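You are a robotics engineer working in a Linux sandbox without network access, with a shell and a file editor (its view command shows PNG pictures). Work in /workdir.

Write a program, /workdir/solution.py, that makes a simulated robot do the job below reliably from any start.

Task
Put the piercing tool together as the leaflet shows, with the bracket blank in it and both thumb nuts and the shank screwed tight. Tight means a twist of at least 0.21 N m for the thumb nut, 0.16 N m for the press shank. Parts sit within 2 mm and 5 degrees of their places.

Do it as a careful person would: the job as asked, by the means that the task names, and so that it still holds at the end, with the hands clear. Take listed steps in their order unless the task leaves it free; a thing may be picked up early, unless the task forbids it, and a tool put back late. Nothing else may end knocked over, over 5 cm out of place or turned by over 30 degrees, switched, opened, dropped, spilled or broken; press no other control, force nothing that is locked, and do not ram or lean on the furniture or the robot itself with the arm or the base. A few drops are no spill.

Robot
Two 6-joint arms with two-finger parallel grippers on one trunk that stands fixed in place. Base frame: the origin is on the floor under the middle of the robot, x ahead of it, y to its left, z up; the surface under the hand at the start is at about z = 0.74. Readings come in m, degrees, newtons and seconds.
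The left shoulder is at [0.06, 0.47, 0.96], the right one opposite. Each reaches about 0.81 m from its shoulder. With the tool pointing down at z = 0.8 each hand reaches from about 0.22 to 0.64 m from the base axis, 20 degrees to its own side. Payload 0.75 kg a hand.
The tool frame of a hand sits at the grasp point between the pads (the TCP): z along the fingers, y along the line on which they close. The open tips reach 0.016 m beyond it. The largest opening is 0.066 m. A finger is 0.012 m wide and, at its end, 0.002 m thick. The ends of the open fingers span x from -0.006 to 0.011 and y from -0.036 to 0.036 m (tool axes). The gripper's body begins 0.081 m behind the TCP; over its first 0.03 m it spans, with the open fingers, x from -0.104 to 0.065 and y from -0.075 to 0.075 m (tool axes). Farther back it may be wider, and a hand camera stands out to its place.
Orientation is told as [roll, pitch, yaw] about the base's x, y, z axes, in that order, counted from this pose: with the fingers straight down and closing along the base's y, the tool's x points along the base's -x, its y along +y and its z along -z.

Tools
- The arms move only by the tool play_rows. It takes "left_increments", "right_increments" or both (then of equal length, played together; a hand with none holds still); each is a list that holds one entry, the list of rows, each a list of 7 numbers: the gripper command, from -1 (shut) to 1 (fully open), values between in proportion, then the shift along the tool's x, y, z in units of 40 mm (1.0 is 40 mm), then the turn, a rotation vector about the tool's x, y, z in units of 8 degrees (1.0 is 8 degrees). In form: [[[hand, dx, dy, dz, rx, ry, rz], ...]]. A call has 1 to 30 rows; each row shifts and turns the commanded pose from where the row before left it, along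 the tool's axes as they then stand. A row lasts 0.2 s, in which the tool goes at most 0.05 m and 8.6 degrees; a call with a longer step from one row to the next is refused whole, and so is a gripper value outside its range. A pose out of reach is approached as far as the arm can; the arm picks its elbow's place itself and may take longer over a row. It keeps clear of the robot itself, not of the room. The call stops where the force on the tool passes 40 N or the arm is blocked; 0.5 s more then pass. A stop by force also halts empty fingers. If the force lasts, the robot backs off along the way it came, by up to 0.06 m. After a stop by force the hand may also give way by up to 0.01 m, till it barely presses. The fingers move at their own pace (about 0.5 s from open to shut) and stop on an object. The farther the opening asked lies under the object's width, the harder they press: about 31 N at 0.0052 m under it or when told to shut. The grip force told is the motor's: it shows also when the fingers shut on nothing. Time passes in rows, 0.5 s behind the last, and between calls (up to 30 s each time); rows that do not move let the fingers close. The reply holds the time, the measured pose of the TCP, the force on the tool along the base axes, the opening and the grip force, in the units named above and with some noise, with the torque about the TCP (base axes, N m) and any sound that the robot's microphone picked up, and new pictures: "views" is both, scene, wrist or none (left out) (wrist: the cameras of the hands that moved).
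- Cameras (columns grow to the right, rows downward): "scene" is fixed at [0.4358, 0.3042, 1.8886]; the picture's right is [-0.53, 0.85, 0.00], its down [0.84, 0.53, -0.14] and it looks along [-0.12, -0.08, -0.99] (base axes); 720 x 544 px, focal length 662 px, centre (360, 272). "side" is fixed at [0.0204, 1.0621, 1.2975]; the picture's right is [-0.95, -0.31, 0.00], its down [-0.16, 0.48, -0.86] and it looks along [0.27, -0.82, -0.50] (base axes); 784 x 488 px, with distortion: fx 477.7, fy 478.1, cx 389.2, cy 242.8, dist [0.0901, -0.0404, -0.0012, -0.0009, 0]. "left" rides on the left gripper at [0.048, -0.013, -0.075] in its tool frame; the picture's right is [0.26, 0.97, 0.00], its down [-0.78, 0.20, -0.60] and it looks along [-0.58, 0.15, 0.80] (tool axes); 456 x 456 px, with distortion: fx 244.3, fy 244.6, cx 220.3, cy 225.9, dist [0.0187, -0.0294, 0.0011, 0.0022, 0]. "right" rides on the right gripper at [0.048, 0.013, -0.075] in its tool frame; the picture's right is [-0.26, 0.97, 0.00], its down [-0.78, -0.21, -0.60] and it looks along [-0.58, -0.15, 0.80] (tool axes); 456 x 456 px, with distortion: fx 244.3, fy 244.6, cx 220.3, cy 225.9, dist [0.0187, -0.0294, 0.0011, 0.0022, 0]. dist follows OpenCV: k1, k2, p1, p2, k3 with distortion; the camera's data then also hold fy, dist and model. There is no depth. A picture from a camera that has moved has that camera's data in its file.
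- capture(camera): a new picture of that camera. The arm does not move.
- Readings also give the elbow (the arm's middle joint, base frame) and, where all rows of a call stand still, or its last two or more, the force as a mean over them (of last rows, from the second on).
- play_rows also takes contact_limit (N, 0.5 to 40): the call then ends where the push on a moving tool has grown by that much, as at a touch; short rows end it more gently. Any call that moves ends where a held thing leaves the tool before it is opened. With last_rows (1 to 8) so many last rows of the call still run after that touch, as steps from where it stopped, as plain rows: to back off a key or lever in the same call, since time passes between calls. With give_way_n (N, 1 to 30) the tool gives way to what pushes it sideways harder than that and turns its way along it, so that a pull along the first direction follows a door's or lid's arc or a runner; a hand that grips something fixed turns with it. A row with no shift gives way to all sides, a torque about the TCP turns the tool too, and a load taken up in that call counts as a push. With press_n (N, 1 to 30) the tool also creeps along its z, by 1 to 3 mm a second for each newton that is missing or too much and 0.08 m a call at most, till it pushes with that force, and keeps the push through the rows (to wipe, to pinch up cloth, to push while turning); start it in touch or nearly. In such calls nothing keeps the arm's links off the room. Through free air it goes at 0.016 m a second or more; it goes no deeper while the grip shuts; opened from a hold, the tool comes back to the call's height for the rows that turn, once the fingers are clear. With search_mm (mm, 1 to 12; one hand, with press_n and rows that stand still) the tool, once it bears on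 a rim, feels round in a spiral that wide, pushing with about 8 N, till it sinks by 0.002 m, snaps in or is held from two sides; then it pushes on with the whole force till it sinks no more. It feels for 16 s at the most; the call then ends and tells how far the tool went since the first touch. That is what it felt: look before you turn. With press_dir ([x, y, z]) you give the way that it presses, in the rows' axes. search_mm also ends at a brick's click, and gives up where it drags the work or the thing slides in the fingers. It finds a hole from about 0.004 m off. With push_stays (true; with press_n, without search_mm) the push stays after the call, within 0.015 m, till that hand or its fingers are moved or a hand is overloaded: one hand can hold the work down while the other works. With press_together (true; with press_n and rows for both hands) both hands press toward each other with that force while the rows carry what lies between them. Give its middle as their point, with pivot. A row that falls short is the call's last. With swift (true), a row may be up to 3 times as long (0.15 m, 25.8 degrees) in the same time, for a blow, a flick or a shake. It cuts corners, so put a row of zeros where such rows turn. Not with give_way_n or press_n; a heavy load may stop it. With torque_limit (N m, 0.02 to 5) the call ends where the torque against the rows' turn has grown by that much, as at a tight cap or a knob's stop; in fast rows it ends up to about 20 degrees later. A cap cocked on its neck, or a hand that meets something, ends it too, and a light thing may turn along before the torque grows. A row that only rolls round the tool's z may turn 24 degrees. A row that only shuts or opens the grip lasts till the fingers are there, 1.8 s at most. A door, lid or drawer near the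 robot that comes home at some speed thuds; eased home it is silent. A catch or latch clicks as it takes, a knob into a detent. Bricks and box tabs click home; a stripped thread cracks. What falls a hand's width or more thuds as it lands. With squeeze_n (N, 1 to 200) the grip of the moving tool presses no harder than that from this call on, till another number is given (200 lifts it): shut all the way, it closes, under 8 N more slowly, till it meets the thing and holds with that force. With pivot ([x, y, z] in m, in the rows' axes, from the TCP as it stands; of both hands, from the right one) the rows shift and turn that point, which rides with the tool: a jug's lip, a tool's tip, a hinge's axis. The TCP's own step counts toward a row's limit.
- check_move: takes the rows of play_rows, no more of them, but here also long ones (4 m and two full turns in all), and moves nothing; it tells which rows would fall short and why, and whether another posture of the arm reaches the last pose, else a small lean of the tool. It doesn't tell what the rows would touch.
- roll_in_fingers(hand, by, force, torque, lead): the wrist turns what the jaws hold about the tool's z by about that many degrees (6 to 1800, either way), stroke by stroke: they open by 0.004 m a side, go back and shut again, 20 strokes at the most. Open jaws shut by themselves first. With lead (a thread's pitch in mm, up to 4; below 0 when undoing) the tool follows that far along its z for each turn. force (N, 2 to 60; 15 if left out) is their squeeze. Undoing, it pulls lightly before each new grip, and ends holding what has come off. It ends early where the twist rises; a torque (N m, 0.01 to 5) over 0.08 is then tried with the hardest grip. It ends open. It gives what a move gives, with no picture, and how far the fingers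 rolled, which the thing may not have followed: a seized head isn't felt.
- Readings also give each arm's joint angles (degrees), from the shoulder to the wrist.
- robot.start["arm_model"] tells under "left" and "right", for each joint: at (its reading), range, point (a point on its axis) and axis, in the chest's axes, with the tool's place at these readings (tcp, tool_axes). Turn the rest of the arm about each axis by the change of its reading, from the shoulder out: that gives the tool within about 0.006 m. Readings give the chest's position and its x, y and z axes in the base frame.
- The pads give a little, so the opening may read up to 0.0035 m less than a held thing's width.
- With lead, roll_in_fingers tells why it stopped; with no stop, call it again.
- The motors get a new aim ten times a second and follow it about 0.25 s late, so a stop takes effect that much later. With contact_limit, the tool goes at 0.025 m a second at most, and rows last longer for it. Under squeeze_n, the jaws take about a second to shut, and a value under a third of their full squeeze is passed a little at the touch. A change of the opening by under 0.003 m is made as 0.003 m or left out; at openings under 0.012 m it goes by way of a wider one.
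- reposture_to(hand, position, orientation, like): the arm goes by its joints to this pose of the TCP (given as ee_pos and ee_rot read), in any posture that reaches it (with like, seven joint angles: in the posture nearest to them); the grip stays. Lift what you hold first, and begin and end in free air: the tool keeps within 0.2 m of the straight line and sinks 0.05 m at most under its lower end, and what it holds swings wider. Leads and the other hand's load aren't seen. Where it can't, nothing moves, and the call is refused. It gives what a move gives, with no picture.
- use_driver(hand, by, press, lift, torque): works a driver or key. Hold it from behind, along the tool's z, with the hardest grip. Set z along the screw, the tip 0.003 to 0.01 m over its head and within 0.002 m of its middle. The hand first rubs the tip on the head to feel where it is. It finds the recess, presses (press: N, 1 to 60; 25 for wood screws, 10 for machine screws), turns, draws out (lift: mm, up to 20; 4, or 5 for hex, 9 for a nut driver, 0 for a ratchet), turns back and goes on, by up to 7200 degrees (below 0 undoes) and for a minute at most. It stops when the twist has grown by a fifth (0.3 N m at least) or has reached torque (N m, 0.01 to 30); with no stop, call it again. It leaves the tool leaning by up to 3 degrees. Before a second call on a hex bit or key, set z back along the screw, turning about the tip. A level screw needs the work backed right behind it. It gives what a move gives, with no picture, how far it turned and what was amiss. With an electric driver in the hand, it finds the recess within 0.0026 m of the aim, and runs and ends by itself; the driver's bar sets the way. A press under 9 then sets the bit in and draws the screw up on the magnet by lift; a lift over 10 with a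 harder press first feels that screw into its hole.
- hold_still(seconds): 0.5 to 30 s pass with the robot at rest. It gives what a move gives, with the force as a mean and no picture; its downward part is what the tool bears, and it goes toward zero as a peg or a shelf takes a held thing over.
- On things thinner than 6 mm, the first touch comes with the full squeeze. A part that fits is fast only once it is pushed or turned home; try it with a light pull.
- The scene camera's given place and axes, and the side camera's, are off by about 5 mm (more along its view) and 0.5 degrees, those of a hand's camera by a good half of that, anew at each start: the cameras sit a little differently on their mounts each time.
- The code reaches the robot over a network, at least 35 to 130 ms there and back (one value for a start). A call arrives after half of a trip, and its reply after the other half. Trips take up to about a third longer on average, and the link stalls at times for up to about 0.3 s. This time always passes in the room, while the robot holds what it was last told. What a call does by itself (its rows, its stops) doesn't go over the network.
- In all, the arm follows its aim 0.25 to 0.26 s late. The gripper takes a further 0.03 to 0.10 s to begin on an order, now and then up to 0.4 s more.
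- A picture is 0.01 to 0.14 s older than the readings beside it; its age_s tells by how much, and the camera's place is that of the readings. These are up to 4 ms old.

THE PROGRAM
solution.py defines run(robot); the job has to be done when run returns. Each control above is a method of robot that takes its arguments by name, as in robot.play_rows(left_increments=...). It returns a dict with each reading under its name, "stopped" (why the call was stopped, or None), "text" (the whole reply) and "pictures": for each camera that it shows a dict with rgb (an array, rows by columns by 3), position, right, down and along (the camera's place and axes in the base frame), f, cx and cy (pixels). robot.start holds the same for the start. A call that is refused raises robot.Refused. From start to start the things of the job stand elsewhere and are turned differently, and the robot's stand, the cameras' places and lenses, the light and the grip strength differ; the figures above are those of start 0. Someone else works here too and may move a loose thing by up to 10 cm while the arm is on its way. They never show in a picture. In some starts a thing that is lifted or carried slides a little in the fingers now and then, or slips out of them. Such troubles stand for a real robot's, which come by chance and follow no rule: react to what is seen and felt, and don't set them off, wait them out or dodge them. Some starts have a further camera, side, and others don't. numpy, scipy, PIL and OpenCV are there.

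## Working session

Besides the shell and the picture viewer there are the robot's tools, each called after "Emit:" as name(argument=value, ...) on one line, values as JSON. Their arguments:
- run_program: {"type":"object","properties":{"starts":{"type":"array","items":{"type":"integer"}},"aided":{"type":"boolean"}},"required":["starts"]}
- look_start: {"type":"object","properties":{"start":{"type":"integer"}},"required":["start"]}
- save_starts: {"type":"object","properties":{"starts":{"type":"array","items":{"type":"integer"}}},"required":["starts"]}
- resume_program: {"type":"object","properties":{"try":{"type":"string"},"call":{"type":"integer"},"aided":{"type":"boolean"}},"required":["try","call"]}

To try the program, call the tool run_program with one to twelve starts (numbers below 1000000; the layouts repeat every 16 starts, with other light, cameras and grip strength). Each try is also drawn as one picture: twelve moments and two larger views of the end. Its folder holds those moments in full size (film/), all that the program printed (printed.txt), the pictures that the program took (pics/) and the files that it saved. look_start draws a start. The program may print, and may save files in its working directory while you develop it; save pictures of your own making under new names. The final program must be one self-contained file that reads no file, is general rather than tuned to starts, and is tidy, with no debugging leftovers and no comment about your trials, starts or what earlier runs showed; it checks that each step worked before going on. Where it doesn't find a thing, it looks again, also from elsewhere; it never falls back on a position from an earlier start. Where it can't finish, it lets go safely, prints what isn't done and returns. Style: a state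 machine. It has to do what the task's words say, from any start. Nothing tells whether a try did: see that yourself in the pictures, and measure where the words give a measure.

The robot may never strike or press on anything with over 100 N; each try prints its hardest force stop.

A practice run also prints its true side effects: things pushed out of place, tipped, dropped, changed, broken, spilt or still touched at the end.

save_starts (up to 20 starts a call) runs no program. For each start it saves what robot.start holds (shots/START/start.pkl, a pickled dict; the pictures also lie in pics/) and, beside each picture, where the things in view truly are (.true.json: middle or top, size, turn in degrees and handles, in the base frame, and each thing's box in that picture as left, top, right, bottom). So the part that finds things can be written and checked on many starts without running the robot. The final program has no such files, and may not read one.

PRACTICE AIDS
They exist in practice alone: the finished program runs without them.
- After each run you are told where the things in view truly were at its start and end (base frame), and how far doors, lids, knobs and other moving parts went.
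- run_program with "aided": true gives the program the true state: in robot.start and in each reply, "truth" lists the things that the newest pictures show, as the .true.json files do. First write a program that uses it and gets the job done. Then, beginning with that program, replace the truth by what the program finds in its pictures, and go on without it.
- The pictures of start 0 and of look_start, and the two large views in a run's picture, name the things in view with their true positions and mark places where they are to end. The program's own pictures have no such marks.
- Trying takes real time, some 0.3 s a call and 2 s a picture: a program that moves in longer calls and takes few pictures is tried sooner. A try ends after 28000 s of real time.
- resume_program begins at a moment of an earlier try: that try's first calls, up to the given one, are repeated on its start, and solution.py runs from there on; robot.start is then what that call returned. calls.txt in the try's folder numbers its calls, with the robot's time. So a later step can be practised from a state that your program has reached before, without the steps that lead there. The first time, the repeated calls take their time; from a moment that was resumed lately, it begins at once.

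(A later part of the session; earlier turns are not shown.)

```bash
cd /workdir && cat src/s60_bench.py src/s65_plan.py
```

```text
# ------------------------------------------------------------------ what is on the table

WALL = Shape(500).box(0, 100, -1500, 1500, 0, 1500)
WORK_AREA = ((MAP_POINTS[..., 0] > 0.19) & (MAP_POINTS[..., 0] < 0.74) & (MAP_POINTS[..., 1] > -0.44)
             & (MAP_POINTS[..., 1] < 0.72))


class Thing(Frame):
    def __init__(self, room, kind, rest, place, shift, turn):
        super().__init__(room, np.eye(4), np.zeros((6, 6)))
        self.kind = kind
        self.lay(room, rest, place, shift, turn)

    def lay(self, room, rest, place, shift, turn):
        """It rests on the table, within about shift (mm) and turn (degrees) of the place."""
        T = rest.at(*place)
        spread = spread_of(np.array([shift, shift, 0.15]), np.array([0.05, 0.05, turn if rest.period else 0]))
        self.put(room, T, carried_spread(lever(T[:3, 3] - [*place[:2], TABLE]), spread))
        self.rest, self.examined = rest, False

    @property
    def place(self):
        return self.rest.place_of(self.pose)

    @property
    def middle(self):
        return carry(self.pose, self.kind.shape.middle)

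    def doubt(self, other):
        """The standard deviation of its position relative to another frame."""
        return np.sqrt(np.trace(carried_spread(self.seen_from(other)[1][:3], self.belief.spread)))


class View:
    """A picture with the camera that took it; it holds as long as that camera stays where it is."""

    def __init__(self, bench, camera, picture):
        self.bench, self.belief, self.camera, self.picture = bench, bench.belief, camera, picture
        self.hand = camera.parent if isinstance(camera.parent, Hand) else None
        self.fingers = [(finger_shape(self.hand.opening), self.hand.pose, 1.5 * MM)] if self.hand else []

    def _hiding(self, bodies):
        def hidden(points):
            found = np.zeros(len(points), bool)
            for shape, T, margin in bodies:
                change = inverse(T) @ camera
                ahead = np.nonzero(~found)[0]
                found[ahead] = shape.hides(carry(change, points[ahead]), change[:3, 3], margin)
            return found

        camera = self.camera.pose
        return hidden

    def _in_front_of(self, thing):
        """The bodies that may hide a part of the thing."""
        eye, bodies = self.camera.pose[:3, 3], self.fingers + self.bench.robot_bodies(self.hand)
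        ray = thing.middle - eye
        for other in self.bench.things:
            way = other.middle - eye
            apart = length(way - ray * np.clip(way @ ray / (ray @ ray), 0, 1))
            if other is not thing and apart < other.kind.shape.radius + thing.kind.shape.radius:
                bodies.append((other.kind.shape, other.pose, 0.3 * MM))
        return bodies

    def fit(self, thing, jump=0, stand_in_for=None):
        """The thing's outline, sought as far away as it is in doubt or may have jumped (in its parent's axes)."""
        expected, rows = thing.seen_from(self.camera)
        turned = axes_change(self.camera.pose[:3, :3].T @ thing.parent.pose[:3, :3])
        spread = carried_spread(rows, self.belief.spread) + thing.kind.roughness
        wide = spread + carried_spread(turned, jump + np.zeros((6, 6)))
        outline = fit_outline(self.picture, thing.kind.shape, expected, wide, self._hiding(self._in_front_of(stand_in_for or thing)))
        if outline:
            outline.jumped = self._evidence(outline, wide) - self._evidence(outline, spread) > 4
        return outline

    @staticmethod
    def _evidence(outline, spread):
        mix = np.eye(6) + spread @ outline.information
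        return 0.5 * (outline.pull @ np.linalg.solve(mix, spread @ outline.pull) - np.linalg.slogdet(mix)[1])

    def _accept(self, frame, outline, roughness):
        blur = np.linalg.inv(np.eye(6) + outline.information @ roughness)
        self.belief.update(frame.seen_from(self.camera)[1], blur @ outline.information, blur @ outline.pull)

    def observe(self, thing, jump=0):
        """Improves the belief by this sight of the thing: True if it was seen, False if missed, None if out of view."""
        outline = self.fit(thing, jump)
        if outline is None:
            return None
        if outline.share < thing.kind.least_share:
            return False
        if outline.jumped:
            thing.loosen(jump)
        self._accept(thing, outline, thing.kind.roughness)
        return True

    def observe_fingers(self):
        """Learns how the camera sits on the hand."""
        fingers, roughness = Frame(self.hand, np.eye(4), np.zeros((6, 6))), spread_of(0.15, 0.1)
        expected, rows = fingers.seen_from(self.camera)
        outline = fit_outline(self.picture, self.fingers[0][0], expected,
                              carried_spread(rows, self.belief.spread) + roughness, self._hiding([]))
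        if outline and outline.share > 0.5:
            self._accept(fingers, outline, roughness)
        self.belief.remove(fingers)


class Bench:
    """All that the program knows: the hands, the things and the bare parts of the table."""

    def __init__(self, robot):
        self.robot, self.belief = robot, Belief()
        self.room = Room(self.belief)
        self.hands = [Hand(robot, side, self.belief) for side in SIDES]
        self.scene_camera = Frame(self.room, Picture(robot.start["pictures"]["scene"]).told_pose, spread_of(6, 0.5))
        self.things = []
        self.top = np.zeros(MAP_SIZE, bool)
        self.unseen = WORK_AREA.copy()
        self.strange = np.zeros(MAP_SIZE, bool)

    def first(self, kind):
        return next((thing for thing in self.things if thing.kind is kind), None)

    def fitted(self, kind):
        base = self.first(BASE)
        return base if kind is BASE else next(thing for thing in self.things if thing.kind is kind and thing.parent is base)

    def loose(self):
        return [thing for thing in self.things if thing.parent is self.room and thing.kind not in (BASE, LEAFLET)]

    def forget(self, thing):
        self.things.remove(thing)
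        self.belief.remove(thing)

    def robot_bodies(self, but=None):
        return [(TRUNK, np.eye(4), 8 * MM)] + [(arm_shape(hand.side, hand.true_joints), np.eye(4), 8 * MM)
                                               for hand in self.hands if hand is not but]

    def obstacles(self, but=None):
        far_edge = MAP_POINTS[self.top][:, 0].max(initial=0.66)
        bodies = [(TRUNK, np.eye(4), 8 * MM), (WALL, pose(p=(far_edge, 0, 0)), 0.0)]
        for thing in self.things:
            if thing is not but and not isinstance(thing.parent, Hand):
                margin = 10 * MM if thing.kind is LEAFLET else 2 * MM if thing in self.loose() else 0.0
                bodies.append((thing.kind.shape, thing.pose, margin))
        return Obstacles(bodies)

    def note_touch(self, thing, host, gap):
        """The held thing is felt to rest on the host, though it was believed to be gap over it."""
        information = np.array([[1 / (0.5 * MM) ** 2]])
        self.belief.update(thing.seen_from(host)[1][2:3], information, -gap * information[0])

    def look(self, hand):
        return View(self, hand.camera, hand.capture())

    def look_from_above(self):
        return View(self, self.scene_camera, Picture(self.robot.capture(camera="scene")["pictures"]["scene"]))

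    def survey(self, view):
        """Forgets the loose things that are seen to be gone and notes what else the view shows on the table."""
        loose = self.loose()
        screens = self.robot_bodies(view.hand) + [(shape, T, 12 * MM) for shape, T, _ in view.fingers]
        screens += [(thing.kind.shape, thing.pose, 14 * MM if thing.kind is LEAFLET else 4 * MM)
                    for thing in self.things if thing not in loose]
        table = TableView(view.picture, view.camera.pose, screens)
        free = table.known.copy()
        for thing in loose:
            shape, reach = thing.kind.shape, 4 * MM + 2 * thing.doubt(view.camera)
            if table.shows(shape, thing.pose) and table.bare(shape, thing.pose, reach):
                self.forget(thing)
            else:
                free &= ~table.silhouette(shape, thing.pose, reach)
        once = [kind for kind in (BASE, LEAFLET) if self.first(kind)]
        for find in table.search([kind for kind in KINDS if kind not in once], free):
            self._note(find, table)
            free &= ~table.silhouette(find.kind.shape, find.pose, 8 * MM)
        self.top |= table.top
        self.unseen &= ~table.in_sight
        self.strange = np.where(table.known, free & (table.matter > 0.5), self.strange)

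    def _note(self, find, table):
        kind, (x, y, yaw) = find.kind, find.place
        if kind in TWINS:
            kind = TOP_PLATE if table.lightness(kind.shape, find.pose) > 0.18 else PUNCH_PLATE
        if kind is BASE:
            yaw = wrapped(yaw + 90 * DEG, np.pi) - 90 * DEG
        shift = 12 if kind in (BASE, LEAFLET) else 3.5
        turn = np.clip(2.5 * MM / kind.shape.radius / DEG, 2, 7)
        self.things.append(Thing(self.room, kind, kind.rests[find.kind.rests.index(find.rest)], (x, y, yaw), shift, turn))

    def examine(self, view, thing):
        """Tells a loose thing from its twin and its two ends apart; returns whether it was seen where expected."""
        x, y, yaw = thing.place
        guesses = [(thing.kind, thing.rest, yaw)]
        if thing.rest.period > np.pi:
            guesses.append((thing.kind, thing.rest, yaw + np.pi))
        if thing.kind in TWINS:
            guesses.append((TWINS[thing.kind], TWINS[thing.kind].rests[0], yaw))
        if len(guesses) > 1 and not thing.examined:
            merits = []
            for kind, rest, turned in guesses:
                rival = Thing(self.room, kind, rest, (x, y, turned), 4, 5)
                outline = view.fit(rival, stand_in_for=thing)
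                merits.append(outline.merit if outline else -1)
                self.belief.remove(rival)
            if np.argmax(merits) > 0:
                thing.kind, rest, yaw = guesses[np.argmax(merits)]
                thing.lay(self.room, rest, (x, y, yaw), 4, 5)
        thing.examined = bool(view.observe(thing, spread_of(np.array([4, 4, 0]), np.array([0, 0, 4 * (thing.rest.period > 0)]))))
        return thing.examined


# ------------------------------------------------------------------ planning how a part gets to its seat

LOOK_RISE, HOVER = 45 * MM, 8 * MM
COST_OF_A_STOP, STEEPEST = 4.0, 56 * DEG


def spins(kind, upright):
    """The turns about its own axis that leave a part as it is, and its y axis level."""
    angles = np.arange(0, 360, 15) if kind.round and upright else [0] if kind.period > np.pi else [0, 180]
    return np.array([pose(rot_z(angle * DEG)) for angle in angles])


def grasps(kind):
    """The tool's poses on a part that are worth trying."""
    leans = [0, 3, 6, 10, 15, 20, 26, 32, 38, 44] + ([50, 56, 70, 90, 110] if len(kind.rests) > 1 else [])
    tools = [kind.grip.tool(lean * DEG) for lean in sorted({*leans, *(-lean for lean in leans)})]
    if kind.period > np.pi:
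        across = pose(p=kind.grip.middle) @ pose(rot_z(np.pi), -rot_z(np.pi) @ kind.grip.middle)
        tools += [across @ tool for tool in tools]
    return np.array(tools)


def posture_costs(side, tools, rise, payload=0.0):
    """What it costs the arm to be at the tool poses and to rise from there."""
    q = joints_for(side, tools)
    cost = strain(q) + strain(joints_for(side, raised(tools, rise)))
    cost += 3 * np.clip(shoulder_load(q, payload) - LIFTING_LIMIT + 0.7, 0, None) ** 2
    slant = np.arccos(np.clip(-tools[..., 2, 2], -1, 1))
    return np.where(slant > STEEPEST + 0.5 * DEG, np.inf, cost + (slant / (32 * DEG)) ** 2)


def holding_costs(side, tools, rise, payload, obstacles, opening):
    cost = posture_costs(side, tools, rise, payload)
    possible = np.isfinite(cost)
    if possible.any():
        cost[possible] += obstacles.crowding(side, opening, tools[possible])
    return cost


def aiming_costs(side, tools):
    """An arm that is stretched out is unsteady, and a camera that looks flat misjudges how far away things are."""
    bend = joints_for(side, tools)[..., 2] - ELBOW_STRAIGHT
    steepness = np.maximum(-tools[..., 2, :3] @ [-0.5, 0, 0.87], 0.3)
    return 0.25 / np.sin(np.clip(bend, 5 * DEG, 90 * DEG)) ** 2 + 0.5 * (1 / steepness ** 2 - 1)


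class Leg:
    """One carry: the hand takes the part, turned by spin, at grasp; to its seat, or to a stop (rest, place) on the table."""

    def __init__(self, thing, hand, spin, grasp, stop, cost):
        self.thing, self.hand, self.spin, self.grasp, self.stop, self.cost = thing, hand, spin, grasp, stop, cost


class Planner:
    """Finds the cheapest way of a loose part to a step's seat, if need be with stops on the table for a new grip."""

    def __init__(self, bench, thing, step, failures=()):
        self.bench, self.thing, self.step, self.kind, self.failures = bench, thing, step, thing.kind, failures
        self.obstacles = bench.obstacles(but=thing)
        self.grasps = grasps(self.kind)

    def table_costs(self, side, tools):
        return holding_costs(side, tools, LOOK_RISE, self.kind.weight, self.obstacles, self.kind.grip.to_take)

    def seats(self):
        return self.bench.fitted(self.step.host).pose @ self.step.seat @ spins(self.kind, True)

    def seat_costs(self, side, grasps):
        """For each grasp and each turn of the part on its seat."""
        step = self.step
        tools = raised(self.seats()[None] @ grasps[:, None], step.drop)
        rise = step.entry + HOVER - step.drop
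        cost = holding_costs(side, tools, rise, self.kind.weight, self.obstacles, self.kind.grip.to_let_go)
        cost += aiming_costs(side, raised(tools, step.entry - step.drop))
        if step.torque:
            return cost + (tilt_of(tools) / (9 * DEG)) ** 2 + (joints_for(side, tools)[..., 5] + np.pi) / (2 * np.pi)
        return cost + (tilt_of(tools) / (32 * DEG)) ** 2

    def _taking_costs(self, side):
        """For each grasp and each of the part's spins as it lies."""
        tools = (self.thing.pose @ spins(self.kind, self.thing.rest is self.kind.rests[0]))[None] @ self.grasps[:, None]
        cost = self.table_costs(side, tools)
        for failed in self.failures:
            alike = np.einsum("...ij,ij->...", tools[..., :3, :3], failed[:3, :3]) > 1 + 2 * np.cos(20 * DEG)
            cost += 1.5 * (alike & (np.linalg.norm(tools[..., :3, 3] - failed[:3, 3], axis=-1) < 40 * MM))
        return cost

    def _stops(self):
        """The rests and places where the part has room on bare table, and what each costs."""
        clear = cv2.erode((self.bench.top & ~self.bench.unseen).astype(np.uint8), disc(24 * MM)) > 0
        strange = cv2.morphologyEx(self.bench.strange.astype(np.uint8), cv2.MORPH_OPEN, disc(4 * MM))
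        clear &= cv2.dilate(strange, disc(14 * MM)) == 0
        spots = [(x, y) for x in np.arange(0.215, 0.56, 0.022) for y in np.arange(-0.2, 0.46, 0.022)]
        stops, costs = [], []
        for rest in self.kind.rests[self.kind is PUNCH:2 if self.kind in (PUNCH, SHANK) else 1]:
            places = [(x, y, yaw) for x, y in spots for yaw in np.arange(0, rest.period + 1e-9, rest.period / 12 or 1)[:12]]
            points = carry_all(np.array([rest.at(*place) for place in places]), part_points(self.kind.shape)[::2])
            cells = np.round((points[..., :2] - MAP_CORNER) / CELL).astype(int)
            on_table = np.nonzero(clear[cells[..., 0], cells[..., 1]].all(1))[0]
            gaps = self.obstacles.gaps(points[on_table]).min(1) if len(on_table) else []
            for k, gap in zip(on_table, gaps):
                if gap > 6 * MM:
                    stops.append((rest, places[k]))
                    costs.append(COST_OF_A_STOP + 1.5 * (1 - gap / FAR_ENOUGH) ** 2)
        return stops, np.array(costs)

    def _tools_at(self, stops):
        poses = np.array([rest.at(*place) for rest, place in stops])[:, None] @ spins(self.kind, stops[0][0] is self.kind.rests[0])
        return poses[:, None] @ self.grasps[:, None]

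    def _by_way_of_stops(self, taking, seating):
        """The costs of finishing from each hold (hand and grasp) and the first stop on the way; None for no stop."""
        stops, stop_costs = self._stops()
        if not stops:
            return seating, None
        groups = [[stop for stop in stops if stop[0] is rest] for rest in self.kind.rests]
        holds = np.vstack([np.hstack([posture_costs(side, tools, LOOK_RISE, self.kind.weight).min(2) for side in SIDES])
                           for tools in map(self._tools_at, filter(None, groups))])
        checked = set()
        while True:
            finishing, choices = seating, []
            for _ in range(2):
                leaving = holds + finishing
                through = holds + (leaving.min(1) + stop_costs)[:, None]
                choices.append((np.where(through.min(0) < seating, through.argmin(0), -1), leaving))
                finishing = np.minimum(seating, through.min(0))
            hold, way = (taking + finishing).argmin(), []
            for first_stops, leaving in reversed(choices):
                if first_stops[hold] < 0:
                    break
                way.append(first_stops[hold])
                hold = leaving[way[-1]].argmin()
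            if checked.issuperset(way) or np.isinf((taking + finishing).min()):
                return finishing, stops[way[0]] if way else None
            for k in set(way) - checked:
                tools = self._tools_at([stops[k]])[0]
                holds[k] = np.hstack([self.table_costs(side, tools).min(1) for side in SIDES])
                checked.add(k)

    def way_out(self, hand):
        """A stop for the part in the hand that is cheap to reach; None if there is none."""
        stops, costs = self._stops()
        for k, (rest, place) in enumerate(stops):
            tools = rest.at(*place) @ spins(self.kind, rest is self.kind.rests[0]) @ inverse(self.thing.local)
            costs[k] += posture_costs(hand.side, tools, LOOK_RISE, self.kind.weight).min()
        for k in np.argsort(costs)[:200]:
            if np.isfinite(self.stop_poses(hand, stops[k])[1].min()):
                return stops[k]
        return None

    def stop_poses(self, hand, stop):
        """The poses in which the hand may set down the part at a stop, and their costs."""
        rest, place = stop
        poses = rest.at(*place) @ spins(self.kind, rest is self.kind.rests[0])
        return poses, self.table_costs(hand.side, raised(poses @ inverse(self.thing.local), 2 * MM))

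    def first_leg(self):
        """The first carry of the cheapest way; None if there is no way."""
        by_spin = np.vstack([self._taking_costs(side) for side in SIDES])
        taking = by_spin.min(1)
        finishing, stop = np.hstack([self.seat_costs(side, self.grasps).min(1) for side in SIDES]), None
        if (taking + finishing).min() > taking.min() + finishing.min() + COST_OF_A_STOP:
            finishing, stop = self._by_way_of_stops(taking, finishing)
        hold = (taking + finishing).argmin()
        if np.isinf(taking[hold] + finishing[hold]):
            return None
        hand, grasp = divmod(hold, len(self.grasps))
        spin = spins(self.kind, self.thing.rest is self.kind.rests[0])[by_spin[hold].argmin()]
        return Leg(self.thing, self.bench.hands[hand], spin, self.grasps[grasp], stop, taking[hold] + finishing[hold])
```

```bash
cd /workdir && ls; ls runs; cat dev.py; cat mk.py; cat lg.py; cat ed.py; cat m.py; cat build.py
```

```text
__pycache__
base.pkl
blank.pkl
block.pkl
build.py
cal.py
cal_base.py
cal_finger.py
cal_more.py
cal_parts.py
core.py
crop.py
dev.py
die.pkl
ed.py
exp_survey.py
fr_an.py
kfit.py
kin.py
lg.py
m.py
mk.py
mont.py
nut.pkl
pics
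plot.py
pp.pkl
punch.pkl
runs
shank.pkl
shots
show.py
solution.py
src
start0
t_c.py
t_col.py
t_ekf.py
t_err.py
t_find.py
t_grip.py
t_map.py
tp.pkl
v
xlib.py
002_start0
003_start0
004_start1
004_start5
004_start9
005_start0
005_start1
005_start2
005_start3
005_start4
005_start5
005_start6
005_start7
006_start14
007_start14
008_start0
009_start2
009_start5
010_start0
010_start1
010_start4
010_start7
011_start0
011_start13
011_start15
011_start6
012_start0
013_start0
014_start15
015_start15
016_start0
017_start15
"""development wrapper: logs, overlays, checkpoints"""
import sys,os,pickle,time,traceback,io,glob
sys.path.insert(0,'/workdir')
import core
from core import *
np.set_printoptions(precision=1,suppress=True,linewidth=200)
U=np.array([1e3]*3+[1/DEG]*3)
class G: calls=0; t=0; log=None; views=[]; n=0; job=None; truth=None; rec=[]
def log(*a):
    s=' '.join(str(x) for x in a)
    if G.log: G.log.write(f'[{G.calls} {G.t:.0f}s] {s}\n');G.log.flush()
    else: print(s)
class Proxy:
    def __init__(s,r): s._r=r;s.start=r.start;s.Refused=r.Refused
    def __getattr__(s,n):
        f=getattr(s._r,n)
        def g(**k):
            G.calls+=1;o=f(**k);G.t=o.get('t',G.t)
            ex=[l for l in o['text'].split('\n') if not l.startswith(('t:','left_','right_','chest','left joints','right joints')) and l.strip()]
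            ex=[l for l in ex if 'as much as was asked' not in l]
            if ex and n!='capture': log('   reply',n,ex)
            if o.get('truth'): G.truth=o['truth']
            return o
        return g
CONST={}
def consts():
    for k in core.KINDS:
        CONST['k'+k.name]=k
        for i,r in enumerate(k.rests): CONST[f'r{k.name}{i}']=r
    for i,s in enumerate(core.STEPS): CONST[f's{i}']=s
consts();IDS={id(v):k for k,v in CONST.items()}
class Pk(pickle.Pickler):
    def persistent_id(s,o):
        if isinstance(o,Proxy) or getattr(o,'is_robot',0) is True: return 'robot'
        if isinstance(o,dict) and 'text' in o and 'stopped' in o: return 'reply'
        if isinstance(o,np.ndarray) and o.shape==MAP_SIZE and o.dtype==bool: return ('m',np.packbits(o).tobytes())
        return IDS.get(id(o))
def save(o,f):
    import zlib;b=io.BytesIO();Pk(b).dump(o);open(f,'wb').write(zlib.compress(b.getvalue(),1))
def load(f,robot=None):
    import zlib
    class Un(pickle.Unpickler):
        def persistent_load(s,p):
            if isinstance(p,tuple): return np.unpackbits(np.frombuffer(p[1],np.uint8))[:MAP_SIZE[0]*MAP_SIZE[1]].reshape(MAP_SIZE)>0
            return robot if p=='robot' else getattr(robot,'start',None) if p=='reply' else CONST[p]
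    return Un(io.BytesIO(zlib.decompress(open(f,'rb').read()))).load()
def wrap(owner,name):
    def deco(g):
        f=getattr(owner,name);setattr(owner,name,lambda *a,**k:g(f,*a,**k))
    return deco
@wrap(Picture,'__init__')
def _(f,p,d):
    f(p,d);p.data={k:v for k,v in d.items() if k!='rgb'}
@wrap(View,'__init__')
def _(f,v,*a):
    f(v,*a);v.id=G.calls;v.marks=[];flush();G.views=[v]
    if G.log and G.job: save((G.job,v.hand.side if v.hand else 'scene',v.picture.data,cv2.imencode('.png',v.picture.rgb.astype(np.uint8))[1]),f'w/v{v.id}.pk')
def overlay(v):
    a=cv2.resize(v.picture.rgb[:,:,::-1].astype(np.uint8),None,fx=2,fy=2,interpolation=cv2.INTER_CUBIC)
    a=cv2.LUT(a,(255*(np.arange(256)/255)**.75).astype(np.uint8))
    for o in v.marks:
        for p,fd in zip(o.pixels,o.found):
            x,y=np.round(2*p+.5).astype(int)
            if 0<=x<a.shape[1]-1 and 0<=y<a.shape[0]-1: a[y:y+2,x:x+2]=(0,255,0) if fd>.4 else (0,0,255)
    cv2.putText(a,str(v.id),(8,30),0,1,(0,255,255),2);return a
def flush():
    for v in G.views:
        if G.log: cv2.imwrite(f'w/o{v.id}.jpg',overlay(v),[cv2.IMWRITE_JPEG_QUALITY,92])
    G.views=[]
@wrap(View,'fit')
def _(f,v,thing,*a,**k):
    o=f(v,thing,*a,**k);v.last=o;return o
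@wrap(View,'observe')
def _(f,v,thing,*a,**k):
    E=thing.seen_from(v.camera)[0];r=f(v,thing,*a,**k);o=v.last
    if o:
        v.marks.append(o);R=(v.hand.pose[:3,:3].T if isinstance(thing.parent,Hand) else np.eye(3))@v.camera.pose[:3,:3]
        log(f'   see{v.id} {thing.kind.name} {r} {o.share:.2f} n{o.spans.sum():.0f} d{length(o.deviation):.1f}'+' JUMP'*bool(o.jumped),axes_change(R)@between(E,o.pose)*U)
    return r
def tname(t):
    x,y,a=t.place;return f"{t.kind.name.replace('piercing ','').replace('brass ','').replace('thumb ','').replace('wooden ','').replace('bracket ','').replace('press ','')}{'/'*t.kind.rests.index(t.rest)}({x*1e3:.0f},{y*1e3:.0f}"+(f",{a/DEG:.0f})" if t.rest.period else ")")
@wrap(Bench,'survey')
def _(f,b,v,*a,**k):
    old=list(b.things);t0=time.process_time();r=f(b,v,*a,**k)
    log(f'   survey{v.id} {time.process_time()-t0:.1f}s +',' '.join(tname(t) for t in b.things if t not in old),'-',' '.join(tname(t) for t in old if t not in b.things));return r
@wrap(Planner,'first_leg')
def _(f,p,*a,**k):
    t0=time.process_time();l=f(p,*a,**k)
    log(f'   plan {tname(p.thing)} {time.process_time()-t0:.1f}s',l and f"{l.hand.side} lean {np.arctan2(-l.grasp[0,2],-l.grasp[2,2])/DEG:.0f} cost {l.cost:.1f} stop {l.stop and (p.kind.rests.index(l.stop[0]),np.array(l.stop[1])*[1e3,1e3,1/DEG])}");return l
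@wrap(Arm,'follow')
def _(f,h,path,*a,**k):
    q0=h.joints;r=f(h,path,*a,**k);T=tool_at(h.side,path[-1]);d=length(T[:3,3]-tool_at(h.side,q0)[:3,3])
    G.rec.append(dict(call=G.calls,side=h.side,q0=q0,goal=path[-1],q=h.joints,aim=h.aim,bias=h.bias.copy(),heading=h.heading,k=k,a=a,r=r,f=h.force))
    log(f'   move {h.side[0]} {d*1e3:.1f} off',between(T,h.read_pose)*U,'F',h.force,'b',h.bias/DEG,*k.values(),r[:18] if r else '');return r
@wrap(Arm,'set_opening')
def _(f,h,o,**k):
    r=f(h,o,**k);log(f'   grip {h.side[0]} {o*1e3:.1f} -> {h.opening*1e3:.1f}',h.reply[h.side+'_grasp_force'],k or '');return r
@wrap(Arm,'roll')
def _(f,h,a):
    r=f(h,a);log(f'   roll {a/DEG:.0f} -> {h.joints[5]/DEG:.0f} tw {h.twist:.2f} o {h.opening*1e3:.1f}',r or '');return r
@wrap(Job,'begin_step')
def _(f,j):
    t=getattr(j,'placed',None)
    if t and j.steps is not None:
        s=STEPS[len(STEPS)-len(j.steps)-1];S=j.bench.fitted(s.host).pose@s.seat
        log(f'DONE {s.name} tries {j.tries} misses {len(j.misses)} strokes {j.strokes}',between(S,t.pose)[:3]*1e3,f'tilt {tilt_of(t.pose)/DEG:.1f}')
    f(j)
@wrap(Bench,'note_touch')
def _(f,b,t,h,g):
    log(f'   touch {t.kind.name} {g*1e3:.1f}');f(b,t,h,g)
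def _print(*a):
    log('PRINT',*a);print(f'[{G.calls}]',' '.join(map(str,a))[:110])
core.print=_print
def go(robot,resume=None,until=None,first=None,hook=None):
    os.makedirs('w',exist_ok=True);G.log=open('log.txt','w');R=Proxy(robot)
    if resume:
        job,name,G.calls=load(resume,R);name=first or name
        for k,v in dict(ready=True,giving_up=False,searches=0,strokes=0,pulls=0,failures=[],misses=[],placed=None).items(): job.__dict__.setdefault(k,v)
        for h in job.bench.hands:
            if h.side+'_joint angles' in robot.start: h.note(robot.start)
    else: job,name=Job(R),'take_stock'
    G.job=job;state=getattr(job,name)
    if hook: hook(job)
    try:
        while state:
            name=state.__name__;save((job,name,G.calls),f'w/c{G.calls}_{name}.pk')
            log('STATE',name,job.steps[0].name if job.steps else '',f'cpu {time.process_time():.0f}')
            if until and until(job,name): break
            state=job.advance(state) if hasattr(job,'advance') else state()
    except Exception as e:
        log('EXC',traceback.format_exc());print('EXC',repr(e)[:200],traceback.format_exc().split('\n')[-4].strip()[:90])
    finally:
        flush();pickle.dump(G.rec,open('rec.pkl','wb'))
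        print('end',name,job.steps[0].name if job.steps else 'ALL',f'calls {G.calls} t {G.t:.0f} cpu {time.process_time():.0f}')

class FakeRobot:
    is_robot=True;start=None
def view_at(run,n):
    """the job and the view as they were at picture n of a run"""
    job,side,d,png=load(f'/workdir/runs/{run}/w/v{n}.pk',FakeRobot());b=job.bench;d['rgb']=cv2.imdecode(png,1)
    return job,View(b,b.scene_camera if side=='scene' else b.hands[SIDES.index(side)].camera,Picture(d))
import sys,build
build.build('/workdir/core.py')
open('/workdir/solution.py','w').write("import os\nos.environ['OPENBLAS_NUM_THREADS']='1'\nimport sys; sys.path.insert(0,'/workdir')\nfrom dev import *\n"+(sys.argv[2]+'\n' if len(sys.argv)>2 else '')+"def run(robot):\n    go(robot,"+(sys.argv[1] if len(sys.argv)>1 else '')+")\n")
import sys,re
# lg.py run from to [drop-regex]
a,b=int(sys.argv[2]),int(sys.argv[3]);drop=sys.argv[4] if len(sys.argv)>4 else 'zzzz'
for l in open(f'/workdir/runs/{sys.argv[1]}/log.txt'):
    m=re.match(r'\[(\d+) (\d+)s\] +(.*)',l)
    if m and a<=int(m[1])<=b and not re.search(drop,l):
        s=re.sub(r' b \[.*?\]','',m[3]);s=re.sub(r'\[ +','[',re.sub(r' +',' ',s));s=re.sub(r'see\d+','see',s);s=re.sub(r' cpu \d+','',s)
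        for x,y in (('piercing ',''),('thumb ',''),('brass ',''),('press ',''),('bracket ',''),('True ',''),(' on the right',' R'),(' on the left',' L'),('STATE ','*')): s=s.replace(x,y)
        print(m[1],s[:170])
def sub(f,a,b,n=1):
    import glob
    f=glob.glob('/workdir/src/'+f+'*.py')[0] if f[0]=='s' and f[1].isdigit() else f
    s=open(f).read();assert s.count(a)>=1,(f,a);assert n==0 or s.count(a)==1,('many',f,a);open(f,'w').write(s.replace(a,b))
def between_marks(f,a,b,new):
    import glob
    f=glob.glob('/workdir/src/'+f+'*.py')[0] if f[0]=='s' and f[1].isdigit() else f
    s=open(f).read();i=s.index(a);j=s.index(b,i+1) if b else len(s);open(f,'w').write(s[:i]+new+s[j:])
import sys,cv2,os
from mont import mont
# m.py cols scale item[:x0,y0,x1,y1] ...
if os.path.exists('v/a.png'): os.remove('v/a.png')
I=[]
for a in sys.argv[3:]:
    p,_,b=a.partition(':');i=cv2.imread(p if '.' in p else f'v/e{p}.png')
    if b: x0,y0,x1,y1=map(int,b.split(','));i=i[y0:y1,x0:x1]
    I.append(i)
mont(I,int(sys.argv[1]),'v/a.png',float(sys.argv[2]))
import glob,sys
def build(out,pat='/workdir/src/s*.py',extra=''):
    s=''.join(open(f).read() for f in sorted(glob.glob(pat)))
    open(out,'w').write(s.rstrip()+'\n'+extra)
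if __name__=='__main__': build('/workdir/core.py')
```

View /workdir/start0/pics/000_scene.png

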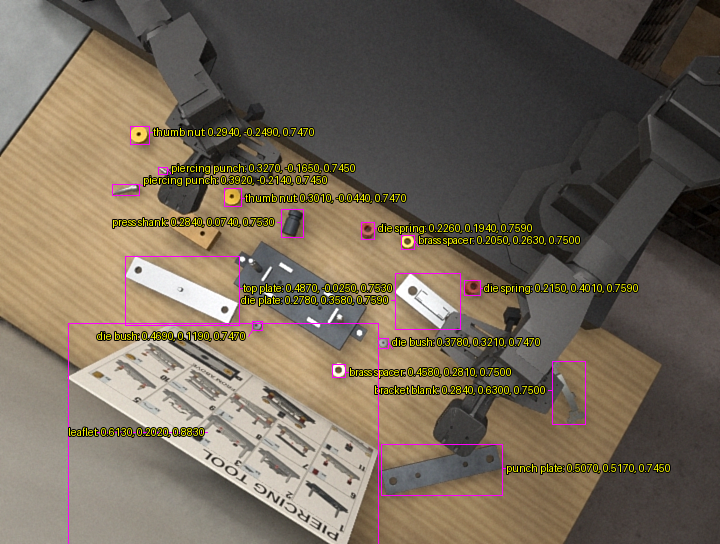

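```bash
cd /workdir && cat t_find.py | head -40; cat src/s40_kinematics.py src/s55_clear.py; cat cal.py | head -60
```

```text
import build; build.build('core.py')
from core import *
import pickle,sys,json,glob,time
from mont import mont
class R: pass
def truth(s):
    T={}
    for f in glob.glob(f'shots/{s}/pics/*.true.json'):
        for x in json.load(open(f))['things']: T[(x['name'],tuple(x['centre']))]=x
    return list(T.values())
def draw(V,finds):
    a=(V.matter*V.known*200+~V.known*60).astype(np.uint8);a=np.dstack([a]*3)
    for f in finds:
        c=cv2.findContours(V.silhouette(f.kind.shape,f.pose).astype(np.uint8),cv2.RETR_EXTERNAL,cv2.CHAIN_APPROX_NONE)[0];cv2.drawContours(a,c,-1,(0,0,255),1)
    a=np.ascontiguousarray(a[::-1,::-1])
    for f in finds:
        r,c=np.array(MAP_SIZE)-(np.array(f.place[:2])-MAP_CORNER)/CELL;cv2.putText(a,f.kind.name.split()[-1][:3]+f.kind.name[:1]+str(f.kind.rests.index(f.rest)),(int(c)+6,int(r)-6),0,.4,(0,255,0),1)
    return a[70:450,100:780]
if __name__=='__main__':
  I=[]
  for s in map(int,sys.argv[1:]):
    d=pickle.load(open(f'shots/{s}/start.pkl','rb'));P=Picture(d['pictures']['scene']);r=R();r.start=d;t0=time.process_time()
    sc=[(TRUNK,np.eye(4),8*MM)]+[(arm_shape(h,Arm(r,h).joints),np.eye(4),8*MM) for h in SIDES]
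    V=TableView(P,P.told_pose,sc);F=V.search(KINDS,V.known);T=truth(s);out=[];used=set()
    for f in F:
        c=carry(f.pose,f.kind.shape.middle);k=min(range(len(T)),key=lambda i:length(c[:2]-T[i]['centre'][:2]));e=length(c[:2]-T[k]['centre'][:2])
        if f.kind in(BASE,BLOCK,LEAFLET): out.append(f'{f.kind.name[:6]}({f.place[0]:.3f},{f.place[1]:.3f},{f.place[2]/DEG:.0f})');continue
        if 'plate' in f.kind.name and f.kind is not DIE_PLATE: out.append(f"{T[k]['name'][:3]}:{V.lightness(f.kind.shape,f.pose):.2f}");used.add(k);continue
        if e>.03 or T[k]['name']!=f.kind.name or f.kind.rests.index(f.rest)!=(f.kind in(PUNCH,SHANK)): out.append(f"!{f.kind.name}/{f.kind.rests.index(f.rest)}~{T[k]['name']}:{e*1e3:.0f}:{f.likeness:.2f}")
        used.add(k)
    print(s,'%.1fs'%(time.process_time()-t0),' '.join(out),'| missing',[T[k]['name'][-5:] for k in range(len(T)) if k not in used and T[k]['name']!='leaflet'],'far %.3f'%(MAP_POINTS[V.top][:,0].max()))
    I.append(draw(V,F))
  mont(I[:12],3,'v/a.png',.95)
# ------------------------------------------------------------------ kinematics

SIDES = ("left", "right")
SHOULDER = {"left": np.array([0.06, 0.47, 0.96]), "right": np.array([0.06, -0.47, 0.96])}
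UPPER_ARM, FOREARM, HAND = np.array([0.06, 0.0, 0.3]), 0.3, 0.1997
ELBOW_STRAIGHT = np.arctan2(UPPER_ARM[0], UPPER_ARM[2])
LOWEST_JOINTS = np.array([-120, -70, 20, -130, 15, -168]) * DEG
HIGHEST_JOINTS = np.array([120, 68.5, 160, 130, 122, 168]) * DEG
LIFTING_LIMIT = 12.5  # N m on the shoulder


def chain(side, q):
    """The tool's pose at the joints q, with a point on each joint's axis and the axes."""
    waist = rot_z(q[0])
    upper = waist @ rot_y(q[1])
    fore = upper @ rot_y(q[2])
    rolled = fore @ rot_z(q[3])
    R = rolled @ rot_y(q[4]) @ rot_z(q[5])
    shoulder = SHOULDER[side]
    elbow = shoulder + upper @ UPPER_ARM
    wrist = elbow + FOREARM * fore[:, 2]
    return (pose(R, wrist + HAND * R[:, 2]), np.array([shoulder, shoulder, elbow, wrist, wrist, wrist]),
            np.array([UP, waist[:, 1], waist[:, 1], fore[:, 2], rolled[:, 1], R[:, 2]]))


def tool_at(side, q):
    return chain(side, q)[0]


def jacobian(side, q):
    T, points, axes = chain(side, q)
    return np.vstack([np.cross(axes, T[:3, 3] - points).T, axes.T])


def joints_for(side, T):
    """The joints for tool poses (..., 4, 4); beyond reach the elbow comes out straight."""
    R = T[..., :3, :3]
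    wrist = T[..., :3, 3] - HAND * R[..., 2] - SHOULDER[side]
    upper = length(UPPER_ARM)
    bend = np.arccos(np.clip(((wrist ** 2).sum(-1) - upper ** 2 - FOREARM ** 2) / (2 * upper * FOREARM), -1, 1))
    waist = np.arctan2(wrist[..., 1], wrist[..., 0])
    shoulder = (np.arctan2(np.hypot(wrist[..., 0], wrist[..., 1]), wrist[..., 2]) - ELBOW_STRAIGHT
                - np.arctan2(FOREARM * np.sin(bend), upper + FOREARM * np.cos(bend)))
    elbow = bend + ELBOW_STRAIGHT
    cw, sw, cp, sp = np.cos(waist), np.sin(waist), np.cos(shoulder + elbow), np.sin(shoulder + elbow)
    fore = np.stack([np.stack([cw * cp, sw * cp, -sp], -1), np.stack([-sw, cw, 0 * cw], -1),
                     np.stack([cw * sp, sw * sp, cp], -1)], -2)
    M = fore @ R
    return np.stack([waist, shoulder, elbow, np.arctan2(M[..., 1, 2], M[..., 0, 2]),
                     np.arccos(np.clip(M[..., 2, 2], -1, 1)), np.arctan2(M[..., 2, 1], -M[..., 2, 0])], -1)


def strain(q):
    """What a posture costs: little in the middle of the joints' ranges, infinity beyond them."""
    room = np.minimum(q - LOWEST_JOINTS, HIGHEST_JOINTS - q)
    comfort = np.array([10, 8, 20, 70, 25, 25]) * DEG
    return np.where(room.min(-1) < 0, np.inf, (np.clip(1 - room / comfort, 0, 1) ** 2).sum(-1))


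def shoulder_load(q, payload):
    """The torque (N m) on the shoulder in postures (..., 6) with a payload (N) in the hand."""
    _, shoulder, elbow, roll, pitch, _ = np.moveaxis(q, -1, 0)
    to_elbow = length(UPPER_ARM) * np.sin(shoulder + ELBOW_STRAIGHT)
    to_wrist = to_elbow + FOREARM * np.sin(shoulder + elbow)
    to_tool = to_wrist + HAND * (np.sin(shoulder + elbow) * np.cos(pitch) + np.cos(shoulder + elbow) * np.cos(roll) * np.sin(pitch))
    return 8.5 * (to_elbow + to_wrist) + (3.07 + payload) * to_tool


def gravity_load(side, q):
    """The torques (N m) that the arm's own weight puts on its joints."""
    T, points, axes = chain(side, q)
    shoulder, elbow, wrist = points[1:4]
    masses = ((0.79, shoulder + 0.75 * (elbow - shoulder), 2), (0.32, elbow + 0.35 * (wrist - elbow), 3),
              (0.41, elbow + 0.84 * (wrist - elbow), 4), (0.12, wrist + 0.047 * T[:3, 2], 5),
              (0.6, wrist + 0.095 * T[:3, 2] - 0.015 * T[:3, 0], 6))
    load = np.zeros(6)
    for mass, centre, carried_by in masses:
        arms = centre - points[:carried_by]
        load[:carried_by] += 9.81 * mass * (axes[:carried_by, 1] * arms[:, 0] - axes[:carried_by, 0] * arms[:, 1])
    return load


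# ------------------------------------------------------------------ keeping clear of things

FAR_ENOUGH = 30 * MM


def lattice(first, second, *counts):
    """Points all through the solid between two rectangles."""
    u, v, w = (grid.reshape(-1, 1) for grid in np.meshgrid(*[np.linspace(0, 1, n) for n in counts]))
    a, b, c, d = first[:, None] * (1 - w) + second[:, None] * w
    return ((a * (1 - u) + b * u) * (1 - v) + (d * (1 - u) + c * u) * v) * MM


def hand_points(side, opening):
    """Points all over a hand in the tool's frame, and the margin that each has to keep."""
    y, camera = opening / MM / 2, -13 if side == "left" else 13
    fingers, body = [], []
    for s in (1, -1):
        knuckle = rectangle(-20, 18, s * (y + 4.9), s * (y + 25.3), -35)
        fingers.append(lattice(rectangle(-1.9, 8.4, s * y, s * (y + 2.5), 16.5), knuckle, 3, 2, 10))
        body.append(lattice(rectangle(-26, 28, s * (y + 9), s * (y + 28), -48),
                            rectangle(-28, 15, s * (y + 9), s * (y + 32), -75), 4, 2, 3))
    for (x0, x1, y0, y1, z0, z1), counts in (((-28, 30, -75, 75, -81, -81), (5, 11, 1)),
                                             ((38, 65, camera - 10, camera + 10, -68, -90), (3, 3, 2)),
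                                             ((-108, -60, -22, 22, -96, -134), (4, 4, 2)),
                                             ((-38, 30, -35, 35, -110, -230), (2, 3, 5))):
        body.append(lattice(rectangle(x0, x1, y0, y1, z0), rectangle(x0, x1, y0, y1, z1), *counts))
    fingers, body = np.vstack(fingers), np.vstack(body)
    return np.vstack([fingers, body]), np.concatenate([np.zeros(len(fingers)), np.full(len(body), 3 * MM)])


def part_points(shape):
    return np.vstack([shape.corners, shape.points[::4]])


def carry_all(poses, points):
    return (points @ poses[:, :3, :3].transpose(0, 2, 1) + poses[:, None, :3, 3]).astype(np.float32)


class Obstacles:
    """Solids, each continued straight down to the table: what is clear of them can be reached from above."""

    def __init__(self, bodies):
        self.groups = []
        for shape, T, margin in bodies:
            solids = []
            for corners, _ in shape.solids:
                tops = carry(T, corners)
                planes = ConvexHull(np.vstack([tops, tops * [1, 1, 0]])).equations
                solids.append((np.unique(planes.round(6), axis=0) - [0, 0, 0, margin]).astype(np.float32))
            corners = carry(T, shape.corners)
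            self.groups.append(((corners.min(0) - margin) * [1, 1, 0], corners.max(0) + margin, solids))

    def gaps(self, points, far=FAR_ENOUGH):
        """The distance of each point from the nearest solid, told up to far."""
        flat = points.reshape(-1, 3)
        gaps, least, most = np.full(len(flat), far, np.float32), flat.min(0) - far, flat.max(0) + far
        x, y, z = np.ascontiguousarray(flat.T)
        for low, high, solids in self.groups:
            if (low < most).all() and (high > least).all():
                near = np.nonzero((z < high[2] + far) & (x > low[0] - far) & (x < high[0] + far)
                                  & (y > low[1] - far) & (y < high[1] + far))[0]
                close = flat[near].T
                gaps[near] = np.min([gaps[near]] + [(planes[:, :3] @ close + planes[:, 3:]).max(0) for planes in solids], 0)
        return gaps.reshape(points.shape[:-1])

    def crowding(self, side, opening, tools):
        """What it costs to have the hand at each of the poses: infinity where it would touch something."""
        points, margins = hand_points(side, opening)
        points = carry_all(tools, points)
        gaps = self.gaps(points, 12 * MM) - margins
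        closeness = np.clip(1 - gaps / (8 * MM), 0, 1) ** 2
        over_table = (points[..., 2] - TABLE - 2.5 * margins).min(1)
        return np.where((gaps.min(1) < 0.8 * MM) | (over_table < 0.3 * MM), np.inf, 2 * closeness.max(1) + 0.1 * closeness.sum(1))


# offline bundle fit of shapes and camera poses
import build; build.build('/workdir/core.py')
from core import *
from show import load,pic,mont
import kin
np.set_printoptions(precision=2,suppress=True,linewidth=170)
def fmask(P):
    m=(cv2.GaussianBlur(P.rgb,(0,0),1).max(2)<FT).astype(np.uint8)
    m=cv2.morphologyEx(m,cv2.MORPH_OPEN,np.ones((5,5)))
    return m
def finger_shape(op):
    s=Shape()
    for g in (1,-1):
        y=op*500
        s.solid([[x,g*(y+d),z] for x,d,z in ((8,-1,18),(-8,-1,18),(8,4,18),(-8,4,18),(22,-1,-50),(-22,-1,-50),(22,24,-50),(-22,24,-50),(22,-1,-72),(-22,-1,-72),(22,26,-72),(-22,26,-72))])
    return s
def search(P,uv,n,rng):
    s=np.arange(-rng-1,rng+1.01,0.5);t=np.stack([-n[:,1],n[:,0]],1)
    pr=sum(P.sample(P.tones,uv[:,None]+s[None,:,None]*n[:,None]+k*t[:,None]) for k in(-1,0,1))/3
    g=np.linalg.norm(pr[:,2:]-pr[:,:-2],axis=2);s=s[1:-1]
    pk=(g[:,1:-1]>g[:,:-2])&(g[:,1:-1]>=g[:,2:])
    sc=np.where(pk,np.sqrt(g[:,1:-1])*np.exp(-.5*(s[1:-1]/(0.7*rng))**2),0);k=sc.argmax(1)+1;i=np.arange(len(k))
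    a,b,c=g[i,k-1],g[i,k],g[i,k+1]
    off=s[k]+.25*(a-c)/np.minimum(a-2*b+c,-1e-6)
    return off,np.where(sc.max(1)>0,b,0)
class Obs:
    def __init__(s,l,Tobj):
        s.l=l;s.h=l['h'];o=l['o'];s.P=Picture(o['pictures'][s.h]);s.op=o[s.h+'_opening']
        s.tool=pose(kin.RR(o[s.h+'_ee_rot']),o[s.h+'_ee_pos']);s.C=inverse(s.P.told_pose)@s.tool
        s.T0=inverse(s.P.told_pose)@Tobj;s.T=s.T0.copy();s.F=finger_shape(s.op);s.others=[]
    def match(s,sh,rng):
        eye=inverse(s.T)[:3,3];p,t=sh.edges(eye);pc=carry(s.T,p);uv=s.P.project(pc)
        ok=s.P.covers(uv,4)&~sh.hides(p,eye)
        Ci=inverse(s.C)
        if s.F is not None: ok&=~s.F.hides(carry(Ci,pc),Ci[:3,3])
        d=s.P.project(carry(s.T,p+t*1e-4))-uv;ln=np.linalg.norm(d,axis=1);ok&=ln>0.25*1e-4*244/pc[:,2]
        s.idx=np.nonzero(ok)[0];d=(d/(ln[:,None]+1e-12))[ok];s.n=np.stack([-d[:,1],d[:,0]],1);s.uv=uv[ok];s.eye=eye
        off,g=search(s.P,s.uv,s.n,rng);s.q=s.uv+off[:,None]*s.n;s.w=np.clip((g-3)/12,0,1);s.off=off
    def res(s,p,T): return ((s.P.project(carry(T,p))-s.q)*s.n).sum(1)
    def draw(s,sc=2,box=None,gam=.7):
        a=cv2.resize((255*(s.P.rgb[:,:,::-1]/255)**gam).astype(np.uint8),None,fx=sc,fy=sc,interpolation=cv2.INTER_CUBIC)
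        for u,o,w in zip(s.uv,s.off,s.w):
            cv2.circle(a,tuple(int(x) for x in np.round(((u+.5)*sc-.5)*8)),6,(0,255,0) if abs(o)<.8 and w>.2 else (0,0,255),-1,cv2.LINE_AA,3)
        if box:
            c=((s.uv.min(0)+s.uv.max(0))/2*sc).astype(int);x=max(0,c[0]-box[0]//2);y=max(0,c[1]-box[1]//2);a=a[y:y+box[1],x:x+box[0]]
        return a
def coarse(o,sh,R=30):
    o.match(sh,2);g=o.P.tones;gx=cv2.Sobel(g,-1,1,0)/8;gy=cv2.Sobel(g,-1,0,1)/8
    best=None
    sh_=np.stack(np.meshgrid(np.arange(-R,R+1,1.),np.arange(-R,R+1,1.)),-1).reshape(-1,2)
    c=o.uv.mean(0)
    for a in np.arange(-4,4.1,1.)*DEG:
      for k in (.97,1,1.03):
        M=rot_z(a)[:2,:2];uv=((o.uv-c)@M.T*k+c)[::2];n=(o.n@M.T)[::2]
        px=uv[None]+sh_[:,None]
        v=np.linalg.norm(o.P.sample(gx,px)*n[None,:,0,None]+o.P.sample(gy,px)*n[None,:,1,None],axis=2)
        sc=np.minimum(v,12).mean(1);j=sc.argmax()
        if best is None or sc[j]>best[0]: best=(sc[j],(o.uv-c)@M.T*k+c+sh_[j])
    p=sh.edges(o.eye)[0][o.idx];tgt=best[1]
    for it in range(4):
```

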